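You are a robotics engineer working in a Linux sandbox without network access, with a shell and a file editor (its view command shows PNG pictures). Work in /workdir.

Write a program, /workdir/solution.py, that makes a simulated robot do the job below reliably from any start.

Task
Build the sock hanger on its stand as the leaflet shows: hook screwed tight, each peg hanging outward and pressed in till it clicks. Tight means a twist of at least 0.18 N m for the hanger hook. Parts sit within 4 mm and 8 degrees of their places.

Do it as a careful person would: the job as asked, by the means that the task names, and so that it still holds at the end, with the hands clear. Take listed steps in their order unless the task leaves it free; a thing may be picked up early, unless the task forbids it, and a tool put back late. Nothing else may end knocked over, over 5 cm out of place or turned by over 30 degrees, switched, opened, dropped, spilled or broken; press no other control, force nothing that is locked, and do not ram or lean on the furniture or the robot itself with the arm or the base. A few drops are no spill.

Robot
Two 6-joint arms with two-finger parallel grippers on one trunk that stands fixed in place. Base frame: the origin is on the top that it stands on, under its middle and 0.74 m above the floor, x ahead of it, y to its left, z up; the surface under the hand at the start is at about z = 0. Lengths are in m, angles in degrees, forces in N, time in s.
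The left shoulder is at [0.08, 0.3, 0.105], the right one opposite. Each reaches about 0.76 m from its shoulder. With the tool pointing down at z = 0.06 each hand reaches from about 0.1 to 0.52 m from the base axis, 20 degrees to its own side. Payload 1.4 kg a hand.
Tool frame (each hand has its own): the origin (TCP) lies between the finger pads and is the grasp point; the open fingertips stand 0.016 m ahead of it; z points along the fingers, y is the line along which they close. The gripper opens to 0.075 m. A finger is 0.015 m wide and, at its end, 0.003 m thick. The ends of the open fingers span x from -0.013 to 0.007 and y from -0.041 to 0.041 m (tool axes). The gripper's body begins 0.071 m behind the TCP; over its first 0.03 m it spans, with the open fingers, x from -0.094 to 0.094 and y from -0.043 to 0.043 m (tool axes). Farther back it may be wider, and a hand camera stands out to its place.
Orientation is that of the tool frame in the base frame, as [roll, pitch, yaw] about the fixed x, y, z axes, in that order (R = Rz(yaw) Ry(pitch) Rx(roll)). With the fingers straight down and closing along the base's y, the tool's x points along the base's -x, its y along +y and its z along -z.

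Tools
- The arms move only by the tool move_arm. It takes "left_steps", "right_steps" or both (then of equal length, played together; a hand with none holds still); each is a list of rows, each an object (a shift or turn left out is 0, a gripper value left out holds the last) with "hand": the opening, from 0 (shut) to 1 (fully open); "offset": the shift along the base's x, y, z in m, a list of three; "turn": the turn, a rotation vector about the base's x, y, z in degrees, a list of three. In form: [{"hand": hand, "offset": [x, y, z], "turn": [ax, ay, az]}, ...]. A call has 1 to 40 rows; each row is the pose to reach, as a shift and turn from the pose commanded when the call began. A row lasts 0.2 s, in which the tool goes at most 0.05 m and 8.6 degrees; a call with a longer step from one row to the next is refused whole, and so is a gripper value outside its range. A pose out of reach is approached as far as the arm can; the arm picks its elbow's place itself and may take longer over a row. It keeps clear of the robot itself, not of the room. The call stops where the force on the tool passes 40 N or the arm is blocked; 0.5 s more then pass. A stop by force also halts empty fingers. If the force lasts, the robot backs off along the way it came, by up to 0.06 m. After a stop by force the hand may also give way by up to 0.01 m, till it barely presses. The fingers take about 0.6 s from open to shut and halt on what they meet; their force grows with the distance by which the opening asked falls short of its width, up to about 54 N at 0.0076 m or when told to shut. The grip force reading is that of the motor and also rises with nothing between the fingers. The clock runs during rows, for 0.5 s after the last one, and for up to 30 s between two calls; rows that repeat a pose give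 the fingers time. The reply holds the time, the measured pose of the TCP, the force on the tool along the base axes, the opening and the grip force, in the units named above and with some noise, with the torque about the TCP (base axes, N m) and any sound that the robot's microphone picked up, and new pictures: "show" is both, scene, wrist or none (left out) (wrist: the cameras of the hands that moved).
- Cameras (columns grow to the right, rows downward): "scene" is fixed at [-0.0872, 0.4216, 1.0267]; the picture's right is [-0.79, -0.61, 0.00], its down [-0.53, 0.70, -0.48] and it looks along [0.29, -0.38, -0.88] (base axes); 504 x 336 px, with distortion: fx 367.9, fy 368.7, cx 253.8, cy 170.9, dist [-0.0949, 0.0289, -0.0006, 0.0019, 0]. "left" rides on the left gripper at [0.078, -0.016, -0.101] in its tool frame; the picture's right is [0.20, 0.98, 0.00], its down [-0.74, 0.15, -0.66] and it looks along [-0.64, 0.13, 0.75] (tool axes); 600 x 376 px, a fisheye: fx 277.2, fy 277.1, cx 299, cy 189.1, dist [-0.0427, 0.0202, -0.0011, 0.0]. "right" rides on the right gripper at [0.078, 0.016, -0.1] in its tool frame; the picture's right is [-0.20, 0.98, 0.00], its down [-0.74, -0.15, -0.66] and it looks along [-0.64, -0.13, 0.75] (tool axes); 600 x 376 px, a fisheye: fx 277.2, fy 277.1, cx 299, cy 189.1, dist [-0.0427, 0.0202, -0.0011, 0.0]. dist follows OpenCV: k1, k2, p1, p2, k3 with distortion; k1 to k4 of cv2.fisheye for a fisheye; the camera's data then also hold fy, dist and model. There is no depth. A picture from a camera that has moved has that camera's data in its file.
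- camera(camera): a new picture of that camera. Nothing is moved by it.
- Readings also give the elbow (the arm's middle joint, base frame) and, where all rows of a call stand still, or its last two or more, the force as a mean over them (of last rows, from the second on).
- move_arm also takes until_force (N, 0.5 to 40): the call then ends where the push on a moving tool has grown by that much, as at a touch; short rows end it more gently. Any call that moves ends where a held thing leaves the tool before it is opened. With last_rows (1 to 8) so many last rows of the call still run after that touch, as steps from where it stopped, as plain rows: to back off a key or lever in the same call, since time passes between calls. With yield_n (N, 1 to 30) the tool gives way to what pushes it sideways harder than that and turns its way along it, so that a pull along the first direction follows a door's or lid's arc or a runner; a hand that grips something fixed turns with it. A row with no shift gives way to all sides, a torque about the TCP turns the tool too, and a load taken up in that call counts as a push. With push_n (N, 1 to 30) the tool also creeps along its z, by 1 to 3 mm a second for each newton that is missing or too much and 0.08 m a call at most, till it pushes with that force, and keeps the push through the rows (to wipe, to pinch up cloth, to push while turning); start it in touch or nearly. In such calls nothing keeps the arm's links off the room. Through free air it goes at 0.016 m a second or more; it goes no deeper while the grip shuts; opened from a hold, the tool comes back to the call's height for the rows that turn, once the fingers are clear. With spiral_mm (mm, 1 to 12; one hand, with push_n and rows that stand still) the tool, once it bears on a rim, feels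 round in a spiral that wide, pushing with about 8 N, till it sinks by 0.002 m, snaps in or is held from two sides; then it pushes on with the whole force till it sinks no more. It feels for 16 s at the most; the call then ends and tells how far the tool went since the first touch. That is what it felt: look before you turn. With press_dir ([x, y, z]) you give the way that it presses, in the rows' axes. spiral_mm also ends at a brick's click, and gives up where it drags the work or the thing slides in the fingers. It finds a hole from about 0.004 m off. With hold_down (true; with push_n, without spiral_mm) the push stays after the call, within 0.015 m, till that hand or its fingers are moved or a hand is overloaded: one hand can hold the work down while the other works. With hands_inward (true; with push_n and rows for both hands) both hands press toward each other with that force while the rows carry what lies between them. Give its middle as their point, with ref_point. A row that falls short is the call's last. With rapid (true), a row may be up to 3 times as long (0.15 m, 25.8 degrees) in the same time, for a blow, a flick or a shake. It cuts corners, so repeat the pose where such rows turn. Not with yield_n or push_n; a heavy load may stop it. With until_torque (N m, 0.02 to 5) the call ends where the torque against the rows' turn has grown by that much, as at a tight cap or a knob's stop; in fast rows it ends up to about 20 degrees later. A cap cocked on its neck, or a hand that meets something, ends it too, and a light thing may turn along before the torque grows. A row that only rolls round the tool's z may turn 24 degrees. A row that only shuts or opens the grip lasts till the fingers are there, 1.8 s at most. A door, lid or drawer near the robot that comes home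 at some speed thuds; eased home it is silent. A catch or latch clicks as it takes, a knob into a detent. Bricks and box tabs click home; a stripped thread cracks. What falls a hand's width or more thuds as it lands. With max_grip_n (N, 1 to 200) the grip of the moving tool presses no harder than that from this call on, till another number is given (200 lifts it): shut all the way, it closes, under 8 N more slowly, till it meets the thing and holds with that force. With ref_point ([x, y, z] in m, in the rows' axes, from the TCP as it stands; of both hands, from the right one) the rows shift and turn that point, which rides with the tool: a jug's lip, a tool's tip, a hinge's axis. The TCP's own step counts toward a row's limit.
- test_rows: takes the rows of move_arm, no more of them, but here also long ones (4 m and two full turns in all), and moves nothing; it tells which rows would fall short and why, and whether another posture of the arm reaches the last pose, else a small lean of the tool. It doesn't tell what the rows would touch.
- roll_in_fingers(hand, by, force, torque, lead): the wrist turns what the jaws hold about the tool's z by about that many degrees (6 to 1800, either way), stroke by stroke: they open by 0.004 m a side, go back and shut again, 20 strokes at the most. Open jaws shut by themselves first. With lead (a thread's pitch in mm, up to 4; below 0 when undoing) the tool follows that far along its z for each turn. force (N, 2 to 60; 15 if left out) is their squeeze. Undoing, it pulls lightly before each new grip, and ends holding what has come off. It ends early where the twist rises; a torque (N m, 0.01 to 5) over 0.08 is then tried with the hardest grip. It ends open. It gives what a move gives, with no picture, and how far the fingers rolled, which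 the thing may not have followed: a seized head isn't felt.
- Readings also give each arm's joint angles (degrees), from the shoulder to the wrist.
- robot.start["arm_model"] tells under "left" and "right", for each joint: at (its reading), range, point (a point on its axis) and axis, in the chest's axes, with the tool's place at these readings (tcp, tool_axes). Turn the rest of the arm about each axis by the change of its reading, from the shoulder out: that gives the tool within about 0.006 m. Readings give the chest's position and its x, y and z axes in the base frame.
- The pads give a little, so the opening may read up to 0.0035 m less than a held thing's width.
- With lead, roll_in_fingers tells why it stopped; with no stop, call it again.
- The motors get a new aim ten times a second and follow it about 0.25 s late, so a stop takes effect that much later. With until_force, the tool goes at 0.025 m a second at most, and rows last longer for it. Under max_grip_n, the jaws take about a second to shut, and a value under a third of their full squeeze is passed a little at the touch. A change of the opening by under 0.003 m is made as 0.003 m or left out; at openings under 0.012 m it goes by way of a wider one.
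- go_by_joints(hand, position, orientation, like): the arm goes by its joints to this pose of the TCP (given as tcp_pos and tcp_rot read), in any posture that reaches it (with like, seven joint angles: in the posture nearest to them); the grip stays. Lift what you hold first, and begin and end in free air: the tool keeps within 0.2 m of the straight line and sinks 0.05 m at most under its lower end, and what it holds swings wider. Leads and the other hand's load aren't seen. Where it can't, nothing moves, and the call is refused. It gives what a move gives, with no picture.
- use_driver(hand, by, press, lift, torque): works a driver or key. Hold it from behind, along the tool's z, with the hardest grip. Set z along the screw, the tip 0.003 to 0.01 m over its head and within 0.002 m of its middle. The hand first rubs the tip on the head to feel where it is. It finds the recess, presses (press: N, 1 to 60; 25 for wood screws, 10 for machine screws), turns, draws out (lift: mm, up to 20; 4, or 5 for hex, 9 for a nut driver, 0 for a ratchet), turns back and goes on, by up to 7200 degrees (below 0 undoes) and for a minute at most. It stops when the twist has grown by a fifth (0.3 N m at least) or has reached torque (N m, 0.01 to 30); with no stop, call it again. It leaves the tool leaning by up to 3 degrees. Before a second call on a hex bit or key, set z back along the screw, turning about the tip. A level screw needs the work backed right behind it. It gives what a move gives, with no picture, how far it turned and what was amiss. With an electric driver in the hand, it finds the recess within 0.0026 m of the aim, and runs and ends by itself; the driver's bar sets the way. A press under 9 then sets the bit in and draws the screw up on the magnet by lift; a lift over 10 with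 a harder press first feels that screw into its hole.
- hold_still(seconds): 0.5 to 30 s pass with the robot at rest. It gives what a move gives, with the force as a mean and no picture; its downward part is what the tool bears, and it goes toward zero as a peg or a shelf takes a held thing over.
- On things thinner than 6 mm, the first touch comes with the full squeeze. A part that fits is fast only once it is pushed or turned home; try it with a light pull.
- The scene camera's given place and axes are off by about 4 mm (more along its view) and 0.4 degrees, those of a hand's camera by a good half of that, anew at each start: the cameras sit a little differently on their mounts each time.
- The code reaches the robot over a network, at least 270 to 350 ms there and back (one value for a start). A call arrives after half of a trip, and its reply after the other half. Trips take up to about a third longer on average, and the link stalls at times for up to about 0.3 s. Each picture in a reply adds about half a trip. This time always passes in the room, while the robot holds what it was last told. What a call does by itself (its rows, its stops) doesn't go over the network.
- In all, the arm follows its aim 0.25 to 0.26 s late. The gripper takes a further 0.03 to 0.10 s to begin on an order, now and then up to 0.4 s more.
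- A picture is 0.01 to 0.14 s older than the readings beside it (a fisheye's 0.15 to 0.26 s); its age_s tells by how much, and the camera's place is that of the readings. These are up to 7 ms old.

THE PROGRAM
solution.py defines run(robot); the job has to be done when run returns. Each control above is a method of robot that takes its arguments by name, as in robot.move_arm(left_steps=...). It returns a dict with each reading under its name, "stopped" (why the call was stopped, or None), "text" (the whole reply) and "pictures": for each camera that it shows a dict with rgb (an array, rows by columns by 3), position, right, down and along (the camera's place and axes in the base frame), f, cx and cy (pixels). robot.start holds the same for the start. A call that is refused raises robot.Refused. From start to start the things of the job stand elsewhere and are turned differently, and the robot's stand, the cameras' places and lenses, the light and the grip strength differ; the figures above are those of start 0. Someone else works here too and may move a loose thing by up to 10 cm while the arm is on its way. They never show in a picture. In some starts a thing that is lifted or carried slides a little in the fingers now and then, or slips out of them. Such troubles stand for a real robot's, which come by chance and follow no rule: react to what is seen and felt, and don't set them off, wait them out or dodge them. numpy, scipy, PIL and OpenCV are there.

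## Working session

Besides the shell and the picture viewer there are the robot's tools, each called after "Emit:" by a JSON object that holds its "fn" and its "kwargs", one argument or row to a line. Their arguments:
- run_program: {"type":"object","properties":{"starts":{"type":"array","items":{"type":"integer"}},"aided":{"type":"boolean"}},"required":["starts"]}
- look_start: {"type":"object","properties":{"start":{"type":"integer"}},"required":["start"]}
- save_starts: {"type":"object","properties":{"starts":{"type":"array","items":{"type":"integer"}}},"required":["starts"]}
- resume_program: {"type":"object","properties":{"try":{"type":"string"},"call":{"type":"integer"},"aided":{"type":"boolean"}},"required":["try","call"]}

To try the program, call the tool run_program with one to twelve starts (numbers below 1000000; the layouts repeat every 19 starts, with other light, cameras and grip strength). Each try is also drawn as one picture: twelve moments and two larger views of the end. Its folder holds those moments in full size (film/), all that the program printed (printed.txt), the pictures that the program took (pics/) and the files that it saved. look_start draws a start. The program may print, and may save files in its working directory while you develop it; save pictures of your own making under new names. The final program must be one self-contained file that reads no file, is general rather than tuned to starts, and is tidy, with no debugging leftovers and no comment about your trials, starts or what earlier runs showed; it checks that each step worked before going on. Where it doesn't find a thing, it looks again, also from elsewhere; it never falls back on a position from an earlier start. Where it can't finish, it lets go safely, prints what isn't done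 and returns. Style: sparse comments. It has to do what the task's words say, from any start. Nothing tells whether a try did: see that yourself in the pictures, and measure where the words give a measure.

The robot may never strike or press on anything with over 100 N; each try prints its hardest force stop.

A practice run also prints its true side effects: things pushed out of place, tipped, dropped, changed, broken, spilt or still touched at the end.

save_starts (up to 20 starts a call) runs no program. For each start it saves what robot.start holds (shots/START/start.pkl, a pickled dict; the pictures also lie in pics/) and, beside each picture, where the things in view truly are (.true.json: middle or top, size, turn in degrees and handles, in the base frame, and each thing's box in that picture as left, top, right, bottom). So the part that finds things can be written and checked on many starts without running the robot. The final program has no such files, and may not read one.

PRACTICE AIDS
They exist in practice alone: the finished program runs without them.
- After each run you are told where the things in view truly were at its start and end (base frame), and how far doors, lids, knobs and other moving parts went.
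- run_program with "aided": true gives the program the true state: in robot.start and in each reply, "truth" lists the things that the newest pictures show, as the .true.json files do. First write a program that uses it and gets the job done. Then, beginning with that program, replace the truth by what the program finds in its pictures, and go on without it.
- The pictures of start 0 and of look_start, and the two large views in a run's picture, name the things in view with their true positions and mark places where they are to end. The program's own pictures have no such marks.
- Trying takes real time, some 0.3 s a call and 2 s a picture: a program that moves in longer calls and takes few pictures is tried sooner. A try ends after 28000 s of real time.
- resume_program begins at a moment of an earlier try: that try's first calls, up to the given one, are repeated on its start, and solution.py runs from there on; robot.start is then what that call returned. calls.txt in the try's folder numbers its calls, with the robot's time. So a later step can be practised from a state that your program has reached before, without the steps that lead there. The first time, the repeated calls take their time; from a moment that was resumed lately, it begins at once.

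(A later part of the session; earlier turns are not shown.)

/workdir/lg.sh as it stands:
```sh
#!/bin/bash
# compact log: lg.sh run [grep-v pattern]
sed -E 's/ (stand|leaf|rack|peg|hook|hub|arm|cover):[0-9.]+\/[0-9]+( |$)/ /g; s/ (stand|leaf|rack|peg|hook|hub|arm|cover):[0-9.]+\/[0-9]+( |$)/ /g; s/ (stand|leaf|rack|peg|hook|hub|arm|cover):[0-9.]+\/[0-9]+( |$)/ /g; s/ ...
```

```bash
cd /workdir; ./lg.sh 016_start24 | awk -F'[][]' '$2>=19 && $2<=347' | grep -v "look\|STROKE\|HOME\|^\[19\]" | cut -c1-150
```

```text
[24] took hub [-0.5 -0. -0.5 0. -0.3 -0. ] open 13.0
[26] part off [-4.6 1.6 24.1 -0.1 0.5 0. ] tip 24.1 F [-2.3 -2.2 -2. ] M [0.02 0.02 0.04] lag [ 4.3 -2.1 0.8]
[27] part off [-2.9 1.7 18. -0.1 0.4 -0.1] tip 18.0 F [ 0.4 0.3 -1.2] M [-0.03 0.01 0.04] lag [ 2.7 -1.3 -0.6]
[33] part off [ 0.6 0.4 14.9 -0.3 -0.6 0.2] tip 14.9 F [0.7 0.6 2.1] M [-0.08 0.06 0. ] lag [-0.4 -0.7 -2.7]
[33] wiggle
[34] part off [ 1.8 -1. 15. -0.9 -0.7 -0.2] tip 15.0 F [-2.2 -1.9 -0.7] M [-0.01 -0.04 -0.02] lag [-1.5 0.2 -2.4]
[34] wiggle
[35] part off [ 0.6 -2.6 15.1 -1.4 -1.1 -0.2] tip 15.1 F [-1.6 -2.7 0.2] M [-0.01 -0.08 0.02] lag [-2.9 -1. -1.7]
[37] part off [ 1.5 2.1 21.2 0.8 0.3 -0.3] tip 21.2 F [ 0.3 0.9 -0.8] M [-0.05 -0.02 -0.04] lag [2.2 1.1 3.2]
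[38] part off [ 0.8 2.5 14.1 1.1 0.3 -0.3] tip 14.1 F [2.4 1.5 0.1] M [-0.07 0.05 -0.03] lag [2.6 1.3 3.6]
[42] part off [-0.1 0.7 7. -0.1 -0.2 0. ] tip 7.0 F [2.1 1.7 0.7] M [0. 0.04 0. ] lag [3. 1.5 3.9]
[43] part off [-0.4 0.1 0.9 -0.5 -0.2 -0. ] tip 0.9 F [-1. -0.2 -1.1] M [-0.03 -0.03 0. ] lag [ 1.3 0.8 -0.4]
[46] released hub [381.1 17.5 70.9] yaw 134.6 tilt 0.2
[46] CHECKPOINT placing arm(s) real 255s sim 145.2
[46] PLAN arm [221.1 107.2 7.4] right [38, 0, 2]/180/20 slot 2 
[51] took arm [-0.1 0. -0. 0. -0.3 0. ] open 11.2
[53] part off [-1.6 -2.1 23.8 -0.3 -0.1 0.4] tip 23.8 F [ 0.6 0.1 -0.6] M [ 0. 0.05 -0.01] lag [-1. 1.4 0.9]
[54] part off [ 0. -0.8 15.4 -0.1 -0.1 -0.1] tip 15.4 F [-0.7 -1.2 -0.7] M [-0.02 -0.02 0.02] lag [-0.1 0.8 0.8]
[57] part off [ 0.5 0. 4.8 -0.1 -0. -0.3] tip 4.8 F [0.7 1.1 0. ] M [-0.04 0.03 -0.02] lag [0.5 0.7 1.6]
[58] part off [-0.7 0.6 0.3 0. 0.2 0.2] tip 0.3 F [-0.2 -0.6 1.5] M [-0.09 0.03 -0.01] lag [-1.1 0.6 -1.4]
[61] released arm [360.5 -3.4 90.5] yaw -135.3 tilt 0.2
[61] PLAN arm [364.9 195.7 7.2] left [38, 0, 2]/0/20 slot 4 
[67] took arm [0.7 0. 0.3 0. 0.1 0. ] open 11.2
[69] part off [ 0.5 -0.4 24.1 0.1 0.4 -0.7] tip 24.1 F [ 0.3 -0.5 1. ] M [0. 0.02 0. ] lag [ 0.1 -0.5 -0.5]
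[70] part off [ 0.3 -1.2 11.3 -0.2 0.5 -0.4] tip 11.3 F [-7.9 5.5 -5. ] M [-0.04 -0.08 0.01] lag [1.5 0.4 4.4]
[73] part off [-0.7 -0. 7.6 -0.1 0.1 0.3] tip 7.6 F [ 1.5 -1.2 0.9] M [ 0.04 0.01 -0.01] lag [ 1.1 -0.4 0.2]
[74] part off [-0.2 0.4 -0.7 -0.3 -0. 0.1] tip -0.7 F [ 2.8 -2.2 0.6] M [0.04 0.06 0. ] lag [ 1.2 -0.7 0.9]
[77] released arm [402.5 -2. 89.8] yaw -44.6 tilt 0.3
[77] PLAN arm [282.7 176.9 7.3] left [38, 0, 2]/0/20 slot 5 
[84] took arm [0.2 0. 0.1 0. 0.4 0. ] open 11.2
[86] part off [ 0.8 1.1 25. -0.4 0.3 0. ] tip 25.0 F [-1.6 1.8 -1.2] M [-0.01 -0.03 -0.03] lag [-0.6 0.2 -1.1]
[87] part off [ 0. 2. 11.7 0.4 0.6 -0.1] tip 11.7 F [ 0.6 -1.3 0.7] M [ 0.03 0.02 -0.03] lag [1.6 1.4 4.3]
[93] part off [ 0.7 0.4 4.6 0.5 -0.1 0.3] tip 4.6 F [ 2.9 -2.2 1.4] M [ 0.01 0.05 -0.02] lag [1.8 0.7 3.1]
[94] part off [ 0.8 0.3 -0.7 0.3 -0.4 0.1] tip -0.7 F [-0.5 -0.5 -2.5] M [-0.03 -0.07 0.04] lag [-0.7 2.2 1. ]
[97] released arm [411.8 18.6 89.6] yaw 0.3 tilt 0.9
[97] PLAN arm [435.2 236. 7.2] left [38, 0, 2]/0/20 slot 3 
[102] took arm [ 0.6 0. -0.4 0. -0.1 0. ] open 11.2
[104] part off [-2.7 0.4 25.3 0.4 0.3 0.2] tip 25.3 F [0.5 0. 0.2] M [-0.01 0.01 0. ] lag [ 1.2 -0.8 -2.3]
[105] part off [-2.1 -0.4 12. -0.4 0.5 0.1] tip 12.0 F [ 2.3 -2.4 1.3] M [ 0.04 0. -0.02] lag [ 3.3 -0.3 3. ]
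[109] part off [-0.2 -0.4 3.2 -0.2 0.3 0.2] tip 3.2 F [ 1.9 -1.8 1.5] M [ 0.01 -0.01 -0.03] lag [1.9 0. 2.4]
[110] part off [ 0.4 -0.3 -0.6 0.1 -0.1 0.2] tip -0.6 F [ 3.7 -3. 2. ] M [ 0.09 0.11 -0.01] lag [ 0.2 0.3 -1.4]
[113] released arm [380.8 -11.5 90.2] yaw -89.6 tilt 0.8
[113] PLAN arm [377.7 340.9 7.2] left [38, 0, 2]/180/20 slot 0 
[118] took arm [ 0.2 0. -1. 0. -0. 0. ] open 11.2
[120] part off [ 0.6 -3.6 22.5 -0.2 -0.5 0.5] tip 22.5 F [ 1.3 -0.1 0.7] M [-0.01 0. 0.03] lag [0.1 1.5 0.4]
[121] part off [-0. -1.3 15.3 -0.1 -0.3 0.1] tip 15.4 F [ 0.2 0.6 -0.5] M [ 0.03 -0.03 0. ] lag [0.1 0.7 0.7]
[123] part off [ 0.3 -0.6 5.3 -0.2 -0.3 0.3] tip 5.4 F [ 0.4 -1.2 0. ] M [ 0.01 -0.02 0. ] lag [-0. 1.2 1.4]
[124] part off [0. 0.3 0.1 0.1 0.2 0.1] tip 0.1 F [ 1.8 -2.1 2.7] M [0.09 0.14 0.01] lag [-0.3 1. -1.3]
[127] released arm [358.5 40. 90.6] yaw 135.3 tilt 0.7
[127] PLAN arm [251.7 342.2 7.3] left [38, 0, 2]/180/20 slot 1 
[132] took arm [ 0.2 0. 0.4 -0. -0. -0. ] open 11.2
[134] part off [-1.4 -0.4 23.5 -0.4 -0.1 -0. ] tip 23.5 F [ 1.1 -2.1 0.2] M [0.03 0.02 0.04] lag [-0.6 -0.1 0.8]
[135] part off [-0.3 -1.1 14.7 -0.2 -0.2 -0.1] tip 14.7 F [ 1.8 -1.9 0.5] M [ 0.04 0.03 -0.03] lag [-0.1 0.9 1.9]
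[137] part off [-0.3 0.3 7.6 0. 0.6 0.2] tip 7.6 F [ 1.4 -0.8 0.4] M [ 0.01 0.05 -0.05] lag [-0.3 -0.4 -0.3]
[138] part off [-0.4 0.3 0. 0.1 0.4 0.2] tip 0.0 F [ 1.1 -0.2 0.4] M [ 0.06 0.03 -0.05] lag [-0.9 0.2 -0.1]
[141] released arm [350.5 17.7 90.2] yaw -179.5 tilt 0.8
[141] PLAN arm [459.5 413.5 7.2] left [38, 0, 2]/180/20 slot 7 
[146] took arm [-0.9 0. 0.5 0. 0. 0. ] open 11.2
[148] part off [ 2.8 -1. 23.5 0.3 -0.5 1.2] tip 23.5 F [-0.9 0.7 0. ] M [ 0.02 -0.01 -0.02] lag [0.9 0.1 0.2]
[149] part off [ 0.1 -0. 15.3 0.1 -0.2 -0. ] tip 15.4 F [ 1. -0.3 0.1] M [0.04 0. 0. ] lag [ 0.5 -0.1 0.8]
[150] part off [ 0.4 -0.2 5.3 0.1 -0.3 -0.2] tip 5.4 F [ 0.9 -1. -0.1] M [0.01 0. 0.01] lag [1.3 0.4 0.5]
[151] part off [ 0. 0.1 -0.1 -0.1 -0.2 -0.4] tip -0.1 F [ 3.8 -1.5 2.9] M [ 0.11 0.08 -0.01] lag [-0.6 0.3 -1.7]
[154] released arm [380.5 49.3 90.7] yaw 89.9 tilt 0.5
[154] PLAN arm [199.5 333.2 7.3] left [38, 0, 2]/0/20 slot 6 
[159] took arm [ 0.6 0. -0.4 0. -0.1 0. ] open 11.2
[161] part off [ 1.3 0.8 23.1 -0.2 -0.1 -0.2] tip 23.1 F [ 0.2 1.2 -1.7] M [-0.04 -0.02 -0.05] lag [0.5 0.2 0.6]
[162] part off [ 0.3 0.7 13.7 0.2 -0.2 -0.3] tip 13.7 F [ 1.3 -0.2 0.4] M [ 0. 0.04 -0.03] lag [0.7 0.3 1.6]
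[164] part off [-0. -0.1 5.1 0.5 -0.2 0.1] tip 5.1 F [ 1.8 -0.6 1.4] M [ 0.01 0.07 -0.02] lag [ 0.5 -0. 1.9]
[165] part off [ 0. 0.3 -0.9 0.4 -0.2 -0.1] tip -0.9 F [ 0.6 -0.3 0.7] M [0.02 0.05 0.03] lag [-0.2 0.4 0.6]
[168] released arm [401.8 39.8 89.3] yaw 45.2 tilt 0.1
[168] CHECKPOINT placing cover(s) real 856s sim 448.9
[168] PLAN cover [ 430.6 -462. 9.2] right [0, 0, 6]/330/25 slot 0 
[176] took cover [1.1 0. 0.4 0. 0.3 0. ] open 26.2
[178] part off [ 0.8 -0.6 43.7 0.1 -0.1 -0.1] tip 43.7 F [-0.1 0. -0.3] M [0.01 0.02 0.02] lag [-1.3 0.6 -1.1]
[179] part off [ 0.4 0.9 30.3 0.7 0.6 0.1] tip 30.3 F [2.5 1.8 1. ] M [-0.02 0.04 -0.02] lag [1.2 0.2 4.2]
[183] part off [ 0.2 0.5 23.7 0.1 -0. 0.3] tip 23.7 F [2.2 1.6 1. ] M [0. 0.05 0. ] lag [2. 1.6 3.5]
[184] part off [ 0.2 -0.4 15.9 -0.1 -0.1 -0.1] tip 15.9 F [0.6 0.4 0.5] M [ 0. 0.07 -0.05] lag [0.6 0.4 1.6]
[185] part off [-0.2 -0.2 7.2 -0.1 -0. -0.2] tip 7.2 F [2. 0.8 0.1] M [0. 0.02 0.06] lag [0.9 1.1 1.7]
[186] part off [-0.1 0.1 0.2 -0.1 -0.1 -0. ] tip 0.2 F [-1.4 -1. -0.7] M [ 0.01 -0.01 0.03] lag [ 0.1 0.7 -0.3]
[189] released cover [380.1 17.7 102.9] yaw 75.0 tilt 0.1
[189] CHECKPOINT placing hook(s) real 957s sim 498.9
[189] PLAN hook [ 507.6 -288.5 52.8] right [0, 8, 55]/90/40 slot 0 
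[196] took hook [-0.5 0. 0.2 0. 0. 0. ] open 54.0
[198] part off [ 0.6 -1.3 22.4 -0.2 0.3 -0.4] tip 22.4 F [-0.6 -1. -1. ] M [-0.01 -0.02 -0.06] lag [ 1.2 -1.1 0.5]
[199] part off [ 0.1 -1.3 12.3 -0.9 0.6 -0.4] tip 12.3 F [2.6 1.2 1.1] M [-0.03 0.03 -0.02] lag [ 3.3 -1.1 3.2]
[203] part off [ 0.1 0.2 8. -0.1 -0.3 0.4] tip 8.0 F [2.2 0.5 1.8] M [-0.11 0.03 0. ] lag [1.1 0.3 1.4]
[204] sweep -100 Mz 0.09 open 54.0 F [-5.5 -9.1 -7. ]
[207] released hook [380.5 18.8 129. ] yaw -100.2 tilt 0.7
[207] CHECKPOINT tightening the hook real 1032s sim 539.1
[210] sweep -89 Mz 0.09 open 7.5 F [-2.4 -4.1 0.1]
[212] sweep -91 Mz 0.15 open 54.5 F [-3. -8.2 0.4]
[214] sweep -90 Mz 0.05 open 7.7 F [-4.3 -7.3 0. ]
[218] sweep -87 Mz 0.12 open 54.5 F [-1.8 -5.7 0.2]
[220] sweep -91 Mz 0.09 open 7.5 F [-1.5 -4.1 0.2]
[222] sweep -90 Mz 0.01 open 53.2 F [3.4 6.5 4.4]
[226] sweep -92 Mz 0.12 open 7.7 F [-4. -7.8 0.2]
[228] sweep -90 Mz 0.14 open 54.5 F [-1.4 -3.4 -0.6]
[230] sweep -91 Mz 0.14 open 7.5 F [-2. -4.8 0.2]
[233] sweep -88 Mz 0.15 open 54.5 F [-3.8 -5.5 -0.2]
[235] sweep -90 Mz 0.14 open 7.7 F [-2.6 -6.9 0.5]
[237] sweep -91 Mz 0.15 open 54.5 F [-4.5 -8.4 0.1]
[241] sweep -89 Mz 0.09 open 7.7 F [-2.5 -5.2 -0.6]
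[243] sweep -90 Mz 0.14 open 54.5 F [-3.4 -7.1 0.2]
[245] sweep -91 Mz 0.15 open 7.7 F [-2.8 -7.8 -0.4]
[249] sweep -87 Mz 0.09 open 54.5 F [2.6 1. 0.5]
[251] sweep -91 Mz 0.06 open 7.5 F [-0.4 -2.7 0.3]
[253] sweep -90 Mz 0.11 open 54.5 F [-2.3 -3.5 0.1]
[257] sweep -90 Mz 0.08 open 7.7 F [-1.9 -5.8 0.7]
[259] sweep -91 Mz 0.16 open 54.5 F [-4. -7.6 0.1]
[261] sweep -90 Mz 0.13 open 7.5 F [-3. -7.7 0.5]
[264] sweep -90 Mz 0.12 open 54.5 F [-2.4 -4.4 0.8]
[266] sweep -90 Mz 0.16 open 7.5 F [-1.5 -5. -0.6]
[268] move_arm stopped: stopped in row 7 (right hand): the torque grew by the amount asked; the commanded pose is now the measured one ['stopped in ro
[268] sweep -91 Mz -0.06 open 54.5 F [-2.1 -2.2 -0.6]
[269] sweep -6 Mz 0.48 open 54.2 F [ 3.3 -0.1 0. ]
[270] sweep -6 Mz 0.27 open 54.2 F [5.8 3.9 3. ]
[271] sweep -6 Mz 0.49 open 54.2 F [-0.9 -4.2 -0.1]
[272] sweep -6 Mz 0.4 open 54.2 F [-0.2 -3.8 -0.2]
[273] sweep -6 Mz 0.5 open 54.2 F [ 0.7 -5. -0.4]
[274] sweep -6 Mz 0.47 open 54.2 F [ 1.3 -3.8 0.3]
[276] TIGHTEN True
[280] CHECKPOINT placing peg(s) real 1570s sim 767.9
[280] PLAN peg [ 336.8 -216.2 42. ] right [3, 0, 2]/180/25 slot 1 
[286] took peg [ 0.7 0. 0.7 -0. 0.1 0. ] open 11.0
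[288] part off [ 2.8 -3.5 21. 0.6 0.3 0. ] tip 21.0 F [-0.2 1.8 1.9] M [-0.03 0.02 0.06] lag [1.3 0.9 0.4]
[289] part off [-0.5 -0.5 14.3 0.3 0.1 -0.4] tip 14.3 F [ 0.9 2.7 -0.4] M [-0.04 0. -0.04] lag [-0.3 -0.1 0.6]
[293] part off [-1.1 1. 13.4 -0.8 0.2 0.1] tip 13.4 F [-0.4 1.4 2.8] M [-0.01 0.03 0.03] lag [-3.8 -1.4 -6. ]
[293] wiggle
[294] part off [-1.5 0.4 13.5 -1. 0.8 0.3] tip 13.5 F [ 0.5 -0.2 3. ] M [-0.06 -0.02 -0.02] lag [-4.9 -1.6 -5.7]
[294] wiggle
[295] part off [-0.9 0.1 13.4 -1.3 1.2 0.1] tip 13.5 F [-0.2 -1.8 1.1] M [ 0.02 -0.07 0.01] lag [-5.2 -1.1 -5.4]
[297] part off [ 0.4 0.6 17. -0.1 0.2 0.2] tip 17.0 F [-1.1 -1. 1.1] M [-0.03 -0.04 0.04] lag [-1.8 -1.9 -1.4]
[299] part off [ 0.6 0.2 5.9 0.1 -0.1 -0.1] tip 5.9 F [ 0.3 -0.3 0.8] M [-0.02 -0.01 0.01] lag [-1.7 -2. -3.1]
[300] part off [ 0.5 0.1 4. 0.1 -0.1 -0.1] tip 4.0 F [-0.2 -1.1 1.5] M [-0.04 -0.02 -0.02] lag [-1.7 -1.7 -3.7]
[303] released peg [261.1 20.8 107.1] yaw 179.5 tilt 0.9
[303] PLAN peg [ 287.1 -208.7 42.2] right [3, 0, 2]/180/25 slot 2 
[310] took peg [ 0.4 0. 0.6 0. -0.1 0. ] open 11.0
[312] part off [ 2.5 0.9 22. -0.2 0.8 -0.1] tip 22.0 F [-1.5 -0.2 -0.5] M [-0.01 -0.02 0.01] lag [ 2. -0.8 -0.3]
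[313] part off [-0.2 -0.2 16.1 -0.2 0.4 0.1] tip 16.1 F [-0.5 -0.4 0.4] M [ 0.01 -0.01 0.06] lag [-0.4 0. -0.9]
[314] part off [ 0.5 -0.2 4.6 -0.1 -0.2 0.2] tip 4.6 F [0.7 0.3 0.4] M [-0.02 0.06 0.01] lag [ 0.1 -0.3 -1. ]
[317] released peg [294.4 -64.3 106.6] yaw -135.6 tilt 0.9
[317] PLAN peg [ 424.2 -302.6 42. ] right [0, 0, 0]/90/25 slot 4 
[322] took peg [ 0.1 0. 0.3 -0. 0.2 -0. ] open 18.5
[324] part off [ 4.2 -1.8 22.5 -0.4 -0.6 -0.7] tip 22.5 F [-1.4 -1.1 -1. ] M [-0.03 0.03 0. ] lag [ 0.6 -2.2 -1. ]
[325] part off [ 1.9 0.9 14.5 -0.2 -0.1 -0.5] tip 14.5 F [1.6 0. 1.5] M [ 0.03 0.02 -0.05] lag [-0.8 -2. 0.6]
[331] part off [-0.5 -0.7 3.1 -0.1 -0.2 -0.2] tip 3.1 F [2.9 1.2 0.6] M [0. 0.01 0.01] lag [ 0.6 -0.5 1.9]
[334] released peg [463.1 -69.2 106.7] yaw -46.6 tilt 0.4
[334] PLAN peg [ 325.3 -287.3 42.2] right [0, 0, 0]/90/25 slot 3 
[339] took peg [-0.3 0. 0.5 -0. -0.3 0. ] open 18.5
[341] part off [ 1.9 -0.9 24.2 -0.2 0.1 0.1] tip 24.2 F [ 0.2 -0.2 1.6] M [-0.02 0.04 0.04] lag [ 0.2 -2.2 -1.5]
[342] part off [ 1.4 0.9 16.7 0.1 0.1 0.1] tip 16.7 F [4.9 3.3 2.5] M [0.01 0. 0.05] lag [-1.2 -1.3 -1.3]
[344] part off [-0.2 -0.9 4.1 -0. 0. 0.3] tip 4.1 F [ 0.1 -0.9 0. ] M [0.01 0.02 0.03] lag [-0.3 -1. -0.5]
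[347] released peg [ 377.4 -101.6 106.8] yaw -90.3 tilt 0.3
[347] PLAN peg [ 374.6 -295. 42.1] right [0, 0, 0]/90/45 slot 5 
```

```bash
cd /workdir && wc -l src/*.py && cat src/a_geom.py src/b_shape.py
```

```text
    99 src/a_geom.py
   152 src/b_shape.py
   172 src/c_view.py
   136 src/d_fit.py
   126 src/e_parts.py
    66 src/f_chain.py
   238 src/g_hand.py
    67 src/h_kinds.py
   212 src/i_world.py
   100 src/j_plan.py
   267 src/k_skills.py
   126 src/l_choose.py
   164 src/m_job.py
   198 src/n_fasten.py
    92 src/o_run.py
    84 src/z_dev.py
  2299 total
import contextlib
import copy
import math

import cv2
import numpy as np
from scipy.linalg import block_diag
from scipy.optimize import linear_sum_assignment
from scipy.sparse.csgraph import dijkstra
from scipy.spatial import ConvexHull
from scipy.spatial.distance import cdist
from scipy.spatial.transform import Rotation

MM = 0.001
DEG = math.pi / 180
UP = np.array([0.0, 0.0, 1.0])
HANDS = ("left", "right")
norm = np.linalg.norm
inv = np.linalg.inv


# ---------------------------------------------------------------- poses

def rot(v):
    return cv2.Rodrigues(np.array(v, float))[0]


def rotvec(R):
    return Rotation.from_matrix(R[:3, :3]).as_rotvec()


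def pose(p=(0, 0, 0), R=None):
    T = np.eye(4)
    T[:3, 3] = p
    if R is not None:
        T[:3, :3] = R
    return T


def flat(x, y, z, yaw=0.0):
    return pose((x, y, z), rot((0, 0, yaw)))


def shift(x, y, z):
    return pose((x, y, z))


def raised(T, dz):
    return shift(0, 0, dz) @ T


def swung(T, centre, angle):
    return pose(centre) @ flat(0, 0, 0, angle) @ pose(-centre) @ T


def apply(T, P):
    return np.asarray(P) @ T[:3, :3].T + T[:3, 3]


def nudge(T, d):
    return T @ pose(d[:3], rot(d[3:]))


def between(A, B):
    D = inv(A) @ B
    return np.r_[D[:3, 3], rotvec(D)]


def blend(A, B, s):
    R = rot(s * rotvec(B[:3, :3] @ A[:3, :3].T)) @ A[:3, :3]
    return pose(A[:3, 3] + s * (B[:3, 3] - A[:3, 3]), R)


def yaw_of(T):
    return math.atan2(T[1, 0], T[0, 0])


def heading_of(T):
    """Of a tool: the level direction from its camera to its fingers."""
    return math.atan2(-T[0, 1], T[1, 1])


def tilt_of(T):
    return math.acos(min(1.0, max(-1.0, T[2, 2])))


def wrap(a, period=2 * math.pi):
    return (a + period / 2) % period - period / 2


def square_up(R):
    u, _, vt = np.linalg.svd(np.array(R, float))
    return u @ vt


def aim(heading, tilt=0.0):
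    """Tool axes with the camera behind the fingers along the heading, and the fingers leaning ahead."""
    return rot((0, 0, heading)) @ rot((0, -tilt, 0)) @ np.diag([-1.0, 1.0, -1.0])


# ---------------------------------------------------------------- shapes

def circle(r, n=24, at=(0, 0), phase=0.0):
    a = phase + np.arange(n) * 2 * math.pi / n
    return np.c_[at[0] + r * np.cos(a), at[1] + r * np.sin(a)]


def rect(x0, x1, y0, y1):
    return np.array([[x0, y0], [x1, y0], [x1, y1], [x0, y1]], float)


def square(half, x=0.0):
    return rect(x - half, x + half, -half, half)


class Shape:
    """Edge samples (for fitting) and convex solids (for hiding) of a part. Built in mm, kept in m."""

    def __init__(self, colour, step=2.0):
        self.colour, self.step = colour, step
        self.rows, self.solids, self.corners = [], [], []

    def edge(self, a, b, n1, n2, smooth=False, T=None, count=None):
        a, b, n1, n2 = (np.array(v, float) for v in (a, b, n1, n2))
        if T is not None:
            a, b, n1, n2 = apply(T, a), apply(T, b), T[:3, :3] @ n1, T[:3, :3] @ n2
        length = norm(b - a)
        count = count or max(1, int(round(length, 1) / self.step + 0.317))
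        for s in (np.arange(count) + 0.5) / count:
            self.rows.append(np.r_[(a + s * (b - a)) * MM, (b - a) / length, n1, n2, smooth])

    def prism(self, poly, z0, z1, smooth=False, T=None, edges="tbs", solid=True, hole=False):
        poly = np.array(poly, float)
        d = np.roll(poly, -1, 0) - poly
        out = np.c_[d[:, 1], -d[:, 0], np.zeros(len(d))] / norm(d, axis=1)[:, None]
        side = -out if hole else out
        for i, (a, b) in enumerate(zip(poly, np.roll(poly, -1, 0))):
            if "t" in edges:
                self.edge((*a, z1), (*b, z1), UP, side[i], T=T)
            if "b" in edges:
                self.edge((*a, z0), (*b, z0), -UP, side[i], T=T)
            if "s" in edges:
                self.edge((*a, z0), (*a, z1), side[i - 1], side[i], smooth, T)
        if solid and not hole:
            A = np.vstack([out, UP, -UP])
            b = np.r_[(out[:, :2] * poly).sum(1), z1, -z0]
            V = np.vstack([np.c_[poly, np.full(len(poly), z)] for z in (z0, z1)])
            if T is not None:
                A = A @ T[:3, :3].T
                b, V = b + A @ T[:3, 3], apply(T, V)
            self.solids.append((A, b * MM))
            self.corners.append(V * MM)

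    def loft(self, sections, edges=True):
        """Joins outlines with the same number of corners, each listed round the same way."""
        sections = np.array(sections, float)
        for k, (lo, hi) in enumerate(zip(sections, sections[1:])):
            V = np.vstack([lo, hi])
            planes = np.unique(ConvexHull(V).equations.round(6), axis=0)
            self.solids.append((planes[:, :3], -planes[:, 3] * MM))
            self.corners.append(V * MM)
            side = np.cross(np.roll(hi, -1, 0) - lo, np.roll(lo, -1, 0) - hi)
            centres = (lo + hi + np.roll(lo + hi, -1, 0)) / 4
            side *= (np.sign(((centres - V.mean(0)) * side).sum(1)) / norm(side, axis=1))[:, None]
            end = (lo.mean(0) - hi.mean(0)) / norm(lo.mean(0) - hi.mean(0))
            for i in range(len(lo) if edges else 0):
                self.edge(lo[i], hi[i], side[i - 1], side[i])
                if k == 0:
                    self.edge(lo[i - 1], lo[i], side[i - 1], end)

    def cylinder(self, r, z0, z1, n=20, at=(0, 0), **kw):
        self.prism(circle(r, n, at), z0, z1, smooth=True, **kw)

    def wire(self, r, points):
        for a, b in zip(np.array(points, float), np.array(points, float)[1:]):
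            z = (b - a) / norm(b - a)
            self.cylinder(r, 0, norm(b - a), 12, T=pose(a, np.array([np.cross((0, 1, 0), z), (0, 1, 0), z]).T), edges="s")

    def done(self):
        M = np.array(self.rows)
        self.P, self.along, self.N1, self.N2 = (M[:, i:i + 3].copy() for i in (0, 3, 6, 9))
        self.smooth = M[:, 12] > 0
        self.A = np.vstack([s[0] for s in self.solids])
        self.b = np.concatenate([s[1] for s in self.solids])
        self.first = np.cumsum([0] + [len(s[1]) for s in self.solids[:-1]])
        V = np.vstack(self.corners)
        self.ribs = [np.vstack([C, (C + np.roll(C, 1, 0)) / 2, (C + np.roll(C, len(C) // 2, 0)) / 2]) for C in self.corners]
        self.middle = (V.min(0) + V.max(0)) / 2
        self.radius = norm(V - self.middle, axis=1).max()
        self.box = V.min(0), V.max(0)
        self.probes = np.vstack([V, self.P])
        self.probes = self.probes[np.unique(np.rint(self.probes / 0.003), axis=0, return_index=True)[1]]
        return self

    def distance(self, P, cap):
        """About how far the nearest of the points is from this shape, up to the cap; below 0 if inside."""
        P = P[((P > self.box[0] - cap) & (P < self.box[1] + cap)).all(1)]
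        if len(P) == 0:
            return cap
        return min(cap, float(np.maximum.reduceat(P @ self.A.T - self.b, self.first, axis=1).min()))

    def hides(self, eye, P, grow=-0.00015):
        """Which of the points lie behind this shape, seen from the eye (all in its own frame)."""
        D = P - eye
        s = np.clip((D @ (self.middle - eye)) / (D * D).sum(1), 0, 1)
        near = norm(eye + s[:, None] * D - self.middle, axis=1) < self.radius + max(grow, 0)
        hidden = np.zeros(len(P), bool)
        if near.any():
            den = (D[near] @ self.A.T).astype(np.float32)
            den[np.abs(den) < 1e-9] = 1e-9
            t = (self.b + grow - self.A @ eye).astype(np.float32) / den
            enter = np.maximum.reduceat(np.where(den < 0, t, 0), self.first, axis=1)
            leave = np.minimum.reduceat(np.where(den > 0, t, 1), self.first, axis=1)
            hidden[near] = (np.maximum(enter, 0) < np.minimum(leave, 1)).any(1)
        return hidden

    def facing(self, eye):
        V = eye - self.P
        f1, f2 = (V * self.N1).sum(1) > 0, (V * self.N2).sum(1) > 0
        return np.where(self.smooth, f1 != f2, f1 | f2)


class Obstacles:
    """Placed shapes, and walls at the two sides."""

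    def __init__(self, placed, sides=(-9.0, 9.0)):
        self.placed, self.sides = list(placed), sides
        self.centres = np.array([apply(T, s.middle) for s, T in self.placed]).reshape(-1, 3)
        self.radii = np.array([s.radius for s, _ in self.placed])

    def off_walls(self, y):
        return min(np.min(y) - self.sides[0], self.sides[1] - np.max(y))

    def gap(self, placed, cap=0.02, enough=0.0):
        """The least distance of some placed shapes from these, up to the cap."""
        for a, A in placed:
            middle = apply(A, a.middle)
            if self.off_walls(middle[1]) < a.radius + cap:
                cap = min(cap, self.off_walls(apply(A, a.probes)[:, 1]))
            for k in np.flatnonzero(norm(self.centres - middle, axis=1) < self.radii + a.radius + cap):
                b, B = self.placed[k]
                M = inv(A) @ B
                cap = b.distance(apply(inv(M), a.probes), a.distance(apply(M, b.probes), cap))
                if cap <= enough:
                    return cap
        return cap


def lowest(placed):
    return min((s.probes @ T[2, :3]).min() + T[2, 3] for s, T in placed)
```

```bash
cd /workdir && cat src/c_view.py src/d_fit.py
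```

```text
# ---------------------------------------------------------------- pictures

class View:
    """One picture with its lens; T is where its camera is read to be."""

    def __init__(self, pic):
        self.rgb = np.ascontiguousarray(pic["rgb"])
        self.T = pose(pic["position"], square_up(np.array([pic["right"], pic["down"], pic["along"]]).T))
        self.f = np.array([pic["f"], pic.get("fy", pic["f"])], float)
        self.c = np.array([pic["cx"], pic["cy"]], float)
        self.k = np.r_[np.array(pic.get("dist", []), float), np.zeros(5)][:5]
        self.fisheye = pic.get("model") == "fisheye"
        self.h, self.w = self.rgb.shape[:2]
        self.soft = cv2.GaussianBlur(self.rgb.astype(np.float32), (0, 0), 0.7)
        self.free = np.zeros((self.h, self.w), np.uint8)
        self.free[2:-2, 2:-2] = 1
        if self.fisheye:
            v, u = np.mgrid[:self.h, :self.w]
            self.free[np.hypot(u - self.c[0], v - self.c[1]) > 0.48 * self.w] = 0
        self.cache = {}

    def project(self, X):
        k = self.k
        if self.fisheye:
            r = np.hypot(X[..., 0], X[..., 1]) + 1e-12
            th = np.minimum(np.arctan2(r, X[..., 2]), 1.6)
            t2 = th * th
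            g = th * (1 + t2 * (k[0] + t2 * (k[1] + t2 * (k[2] + t2 * k[3])))) / r
            return X[..., :2] * g[..., None] * self.f + self.c
        z = np.maximum(X[..., 2], 1e-3)
        a, b = np.clip(X[..., 0] / z, -1.5, 1.5), np.clip(X[..., 1] / z, -1.5, 1.5)
        r2 = a * a + b * b
        g = 1 + r2 * (k[0] + r2 * (k[1] + r2 * k[4]))
        x = a * g + 2 * k[2] * a * b + k[3] * (r2 + 2 * a * a)
        y = b * g + k[2] * (r2 + 2 * b * b) + 2 * k[3] * a * b
        return np.stack([x, y], -1) * self.f + self.c

    def rays(self, uv):
        m = (np.atleast_2d(np.array(uv, float)) - self.c) / self.f
        k = self.k
        if self.fisheye:
            rd = norm(m, axis=1) + 1e-12
            th = rd.copy()
            for _ in range(8):
                t2 = th * th
                th = rd / (1 + t2 * (k[0] + t2 * (k[1] + t2 * (k[2] + t2 * k[3]))))
            return np.c_[m * (np.sin(th) / rd)[:, None], np.cos(th)]
        x = m.copy()
        for _ in range(12):
            x += m - (self.project(np.c_[x, np.ones(len(x))]) - self.c) / self.f
        x = np.c_[x, np.ones(len(x))]
        return x / norm(x, axis=1)[:, None]

    def on_level(self, C, uv, z):
        d = self.rays(uv) @ C[:3, :3].T
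        return C[:3, 3] + d * ((z - C[2, 3]) / np.minimum(d[:, 2], -0.05))[:, None]

    def sample(self, image, uv):
        m = np.ascontiguousarray(uv, np.float32)
        shape = m.shape[:-1]
        m = m.reshape(-1, 2)
        n = len(m)
        if n == 0:
            return np.zeros(shape + image.shape[2:], np.float32)
        m = np.vstack([m, np.zeros((-n % 512, 2), np.float32)]).reshape(-1, 512, 2)
        out = cv2.remap(image, m, None, cv2.INTER_LINEAR, borderMode=cv2.BORDER_REPLICATE)
        return out.reshape((-1,) + image.shape[2:])[:n].reshape(shape + image.shape[2:])

    def is_free(self, uv):
        u = np.clip(np.rint(uv[..., 0]), 0, self.w - 1).astype(int)
        v = np.clip(np.rint(uv[..., 1]), 0, self.h - 1).astype(int)
        return self.free[v, u] > 0

    def cover(self, placed, grow=0):
        """The pixels that shapes (placed in the camera's frame) take up."""
        mask = np.zeros((self.h, self.w), np.uint8)
        for shape, T in placed:
            for ribs in shape.ribs:
                X = apply(T, ribs)
                X = X[X[:, 2] > (0.0 if self.fisheye else 0.05)]
                if len(X) > 2:
                    cv2.fillConvexPoly(mask, cv2.convexHull(np.rint(self.project(X) * 8).astype(np.int32)), 1, shift=3)
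        return cv2.dilate(mask, np.ones((2 * grow + 1, 2 * grow + 1))) > 0

    def colour(self, name):
        """How much each pixel has the named colour, from 0 to 1."""
        if name not in self.cache:
            r, g, b = np.log(self.soft + 6).transpose(2, 0, 1)
            if name == "teal":
                m = np.minimum((g - r - 0.10) / 0.3, (g - b + 0.24) / 0.1)
            elif name == "blue":
                m = np.minimum((b - r - 0.15) / 0.3, (b - g - 0.14) / 0.1)
            elif name == "yellow":
                hue = g - b - 1.9 * (r - g)
                wood = hue[(r - g > 0.1) & (g - b > 0.15) & (g - b < 0.6) & (self.free > 0)]
                hue -= np.median(wood) if len(wood) > 2000 else -0.1
                m = np.minimum.reduce([(hue - 0.08) / 0.2, (g - b - 0.35) / 0.15, (r - g + 0.02) / 0.1])
            else:
                m = np.ones_like(r)
            self.cache[name] = np.clip(m, 0, 1).astype(np.float32)
        return self.cache[name]

    def edge_pixels(self):
        if "edges" not in self.cache:
            I = 20 * np.sqrt(cv2.GaussianBlur(self.soft, (0, 0), 0.6) + 25)
            gx, gy = cv2.Sobel(I, cv2.CV_32F, 1, 0), cv2.Sobel(I, cv2.CV_32F, 0, 1)
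            best = np.argmax(gx * gx + gy * gy, axis=2)[..., None]
            gx, gy = (np.take_along_axis(g, best, 2)[..., 0] for g in (gx, gy))
            on = cv2.Canny(gx.astype(np.int16), gy.astype(np.int16), 13, 22, L2gradient=True) > 0
            self.cache["edges"] = on, np.arctan2(gy, gx)
        return self.cache["edges"][0]

    def edge_distance(self, colour):
        """Distance to the nearest edge pixel, for each of eight edge directions, stacked in rows."""
        if ("distance", colour) not in self.cache:
            on, angle = self.edge_pixels() & (self.free > 0), self.cache["edges"][1]
            if colour:
                on = on & (cv2.dilate(self.colour(colour), np.ones((3, 3))) > 0.5)
            maps = []
            for k in range(8):
                like = on & (np.abs(wrap(angle - k * math.pi / 8, math.pi)) < 20 * DEG)
                maps.append(np.minimum(cv2.distanceTransform((~like).astype(np.uint8), cv2.DIST_L2, 3), 40))
            self.cache["distance", colour] = np.vstack(maps)
        return self.cache["distance", colour]

    def edge_peaks(self, uv, normal, reach, colour):
        """For each point the strongest edges along its normal: offsets (px) and strengths (0 to 1)."""
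        s = np.arange(-reach - 1.5, reach + 1.6, 0.5)
        line = uv[:, None] + s[None, :, None] * normal[:, None]
        tangent = np.c_[-normal[:, 1], normal[:, 0]][:, None]
        rows = [self.sample(self.soft, line + t * tangent) for t in (-1.2, 0, 1.2)]
        I = sum(rows) / 3
        level = (I[:, 2:] + I[:, :-2]).mean(2) / 2 + 25
        across = norm(I[:, 2:] - I[:, :-2], axis=2)
        sideways = norm(rows[2] - rows[0], axis=2)[:, 1:-1] / 2.4
        size = across / np.sqrt(level * 100)
        mid, lo, hi = across[:, 1:-1], across[:, :-2], across[:, 2:]
        peak = (mid >= lo) & (mid > hi) & (mid > 1.3 * sideways[:, 1:-1]) & self.is_free(line[:, 2:-2])
        strength = np.clip((size[:, 1:-1] - 0.022) / 0.10, 0, 1) ** 0.7 * peak
        if colour:
            own = self.sample(self.colour(colour), line)
            own = np.pad(own, ((0, 0), (2, 2)), mode="edge")
            strength = strength * np.maximum(own[:, :-8], own[:, 8:])
        offset = s[2:-2] + 0.25 * (lo - hi) / np.minimum(lo - 2 * mid + hi, -1e-6)
        best = np.argsort(-strength, axis=1)[:, :4]
        return np.take_along_axis(offset, best, 1), np.take_along_axis(strength, best, 1)


def visible(view, shape, T, others=()):
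    """Edge samples of a shape at T (camera frame) that show: indices, pixels and image normals."""
    Ti = inv(T)
    i = np.flatnonzero(shape.facing(Ti[:3, 3]))
    X = apply(T, shape.P[i])
    keep = view.is_free(view.project(X)) & (X[:, 2] > 0.005)
    i, X = i[keep], X[keep]
    keep = ~shape.hides(Ti[:3, 3], shape.P[i])
    centre = apply(T, shape.middle)
    for other, To in others:
        there = apply(To, other.middle)
        s = min(1.0, max(0.0, there @ centre / (centre @ centre)))
        if keep.any() and norm(there - s * centre) < other.radius + shape.radius:
            Oi = inv(To)
            keep[keep] = ~other.hides(Oi[:3, 3], apply(Oi, X[keep]))
    i, X = i[keep], X[keep]
    uv = view.project(X)
    t = view.project(X + 1e-4 * shape.along[i] @ T[:3, :3].T) - uv
    length = norm(t, axis=1) + 1e-12
    keep = length > 0.25e-4 * view.f[0] / norm(X, axis=1)
    normal = np.c_[-t[:, 1], t[:, 0]] / length[:, None]
    return i[keep], uv[keep], normal[keep]



# ---------------------------------------------------------------- fitting shapes to pictures

RANDOM = np.random.default_rng(1)
UNITS = np.array([MM, MM, MM, DEG, DEG, DEG])


def doubt(*sigma):
    return np.diag((np.array(sigma, float) * UNITS) ** 2)


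class Body:
    """Shapes that move as one. T is in the base frame, or in the camera's if held; cov is its doubt at the pivot."""

    def __init__(self, shapes, T, cov=None, held=False, pivot=np.eye(4), weight=1.0):
        self.shapes = [(shapes, np.eye(4))] if isinstance(shapes, Shape) else list(shapes)
        self.T, self.prior, self.cov, self.pivot = T.copy(), T.copy(), cov, pivot
        self.held, self.weight = held, weight
        self.score, self.seen, self.left = 0.0, 0, cov

    def moved(self, d):
        return nudge(self.T @ self.pivot, d) @ inv(self.pivot)

    def off(self):
        return between(self.prior @ self.pivot, self.T @ self.pivot)

    def placed(self, eye):
        T = self.T if self.held else inv(eye.T) @ self.T
        return [(s, T @ L) for s, L in self.shapes]


def edge_points(view, eye, bodies, blockers=()):
    """For each body and each of its shapes the visible samples: points, directions, pixels, normals, shape."""
    placed = [b.placed(eye) for b in list(bodies) + list(blockers)]
    everything = [p for group in placed for p in group]
    out = []
    for body, group in zip(bodies, placed):
        parts = []
        for (shape, L), here in zip(body.shapes, group):
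            i, uv, normal = visible(view, shape, here[1], [p for p in everything if p is not here])
            if len(i):
                parts.append((apply(L, shape.P[i]), shape.along[i] @ L[:3, :3].T, uv, normal, shape))
        out.append(parts)
    return out


def batch_poses(D):
    T = np.tile(np.eye(4), (len(D), 1, 1))
    T[:, :3, :3], T[:, :3, 3] = Rotation.from_rotvec(D[:, 3:]).as_matrix(), D[:, :3]
    return T


def nearness(view, M, P, along, colour, width):
    """For each of the poses M (camera frame), how many of the samples lie on like edges of the picture."""
    Rt = M[:, :3, :3].transpose(0, 2, 1).astype(np.float32)
    X = P.astype(np.float32) @ Rt + M[:, None, :3, 3].astype(np.float32)
    uv = view.project(X)
    t = view.project(X + 1e-3 * along.astype(np.float32) @ Rt) - uv
    layer = np.rint(np.arctan2(t[..., 0], -t[..., 1]) * 8 / math.pi).astype(int) % 8
    u = np.clip(np.rint(uv[..., 0]), 0, view.w - 1).astype(int)
    v = np.clip(np.rint(uv[..., 1]), 0, view.h - 1).astype(int)
    d = view.edge_distance(colour)[layer * view.h + v, u]
    return np.where(view.free[v, u] > 0, 1 / (1 + (d / width) ** 2), 0.35).sum(1)


def search(view, eye, bodies, free, blockers=(), cov=None, count=250, rounds=9, blur=6.0):
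    """Moves one body, or the eye, within its doubt to where the shapes' edges lie on the picture's."""
    cov = free.cov if cov is None else cov
    spread, stiff = np.linalg.cholesky(cov), inv(cov)
    use = [b for b in bodies if b is free or (free is eye and not b.held)]
    rest = [b for b in bodies if b not in use] + list(blockers)
    score = 0.0
    for k in range(rounds):
        if k % 3 == 0:
            found = [(b, p) for b, parts in zip(use, edge_points(view, eye, use, rest)) for p in parts]
            total = sum(len(p[0]) for _, p in found)
            if total < 8:
                return 0.0
            stride = 1 + total // 260
            found = [(b, p[0][::stride], p[1][::stride], p[4].colour) for b, p in found]
        D = RANDOM.standard_normal((count * (3 if k == 0 else 1), 6)) @ spread.T
        D[0] = 0
        trial = free.T @ free.pivot @ batch_poses(D) @ inv(free.pivot)
        width = blur * (1.3 / blur) ** (k / (rounds - 1))
        gain, n = 0.0, 0
        for body, P, along, colour in found:
            M = inv(trial) @ body.T if free is eye else trial if body.held else inv(eye.T) @ trial
            gain, n = gain + body.weight * nearness(view, M, P, along, colour, width), n + body.weight * len(P)
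        away = free.off() + D
        best = np.argsort(0.003 * ((away @ stiff) * away).sum(1) - gain / n)[:max(8, count // 20)]
        free.T, score = trial[best[0]], gain[best[0]] / n
        E = D[best] - D[best[0]]
        spread = np.linalg.cholesky(0.55 * E.T @ E / len(E) + 0.2 * spread @ spread.T + 1e-14 * np.eye(6))
    return score


def refine(view, eye, bodies, blockers=(), reaches=(4, 3, 2)):
    """Least squares on the edges, for the eye and every body that has a doubt. Sets their score, seen and left."""
    free = [b for b in [eye] + list(bodies) if b.cov is not None]
    slot = {id(b): slice(6 * k, 6 * k + 6) for k, b in enumerate(free)}
    stiff = block_diag(*[inv(b.cov) for b in free])
    for reach in reaches:
        groups = []
        for body, parts in zip(bodies, edge_points(view, eye, bodies, blockers)):
            body.score, body.seen = 0.0, sum(len(p[0]) for p in parts)
            if parts:
                peaks = [view.edge_peaks(p[2], p[3], reach, p[4].colour) for p in parts]
                groups.append([body] + [np.vstack([p[j] for p in parts]) for j in (0, 2, 3)]
                              + [np.vstack([p[j] for p in peaks]) for j in (0, 1)])
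        for width in np.geomspace(0.7 * reach, max(0.7, 0.25 * reach), 4):
            H, g = stiff, -stiff @ np.concatenate([b.off() for b in free])
            for body, P, uv0, normal, offset, strength in groups:
                M = body.T if body.held else inv(eye.T) @ body.T
                X = apply(M, P)
                uv = view.project(X)
                r = offset - ((uv - uv0) * normal).sum(1)[:, None]
                w = strength / (1 + (r / width) ** 2) ** 2
                pick = np.argmax(w, axis=1)[:, None]
                r, w, s = (np.take_along_axis(a, pick, 1)[:, 0] for a in (r, w, strength))
                body.score = float(np.mean(np.minimum(1, 2.5 * s) / (1 + (r / 0.9) ** 4)))
                slope = np.stack([((view.project(X + e) - uv) * normal).sum(1) for e in 1e-6 * np.eye(3)], 1) / 1e-6
                J = np.zeros((len(X), len(stiff)))
                for b, F, sign in ((body, M @ body.pivot, 1), (eye, eye.pivot, -1)):
                    if b.cov is not None and not (b is eye and body.held):
                        local = slope @ F[:3, :3]
                        J[:, slot[id(b)]] = sign * np.c_[local, np.cross(apply(inv(F), X), local)]
                w = w * body.weight * np.minimum(1, (0.16 / norm(X, axis=1)) ** 2)
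                H, g = H + J.T @ (J * w[:, None]), g + J.T @ (w * r)
            step = np.linalg.solve(H, g)
            for b in free:
                b.T = b.moved(step[slot[id(b)]])
    cov = inv(H)
    for b in free:
        b.left = cov[slot[id(b)], slot[id(b)]]
    return sum(b.score * b.seen for b in bodies) / max(sum(b.seen for b in bodies), 1)
```

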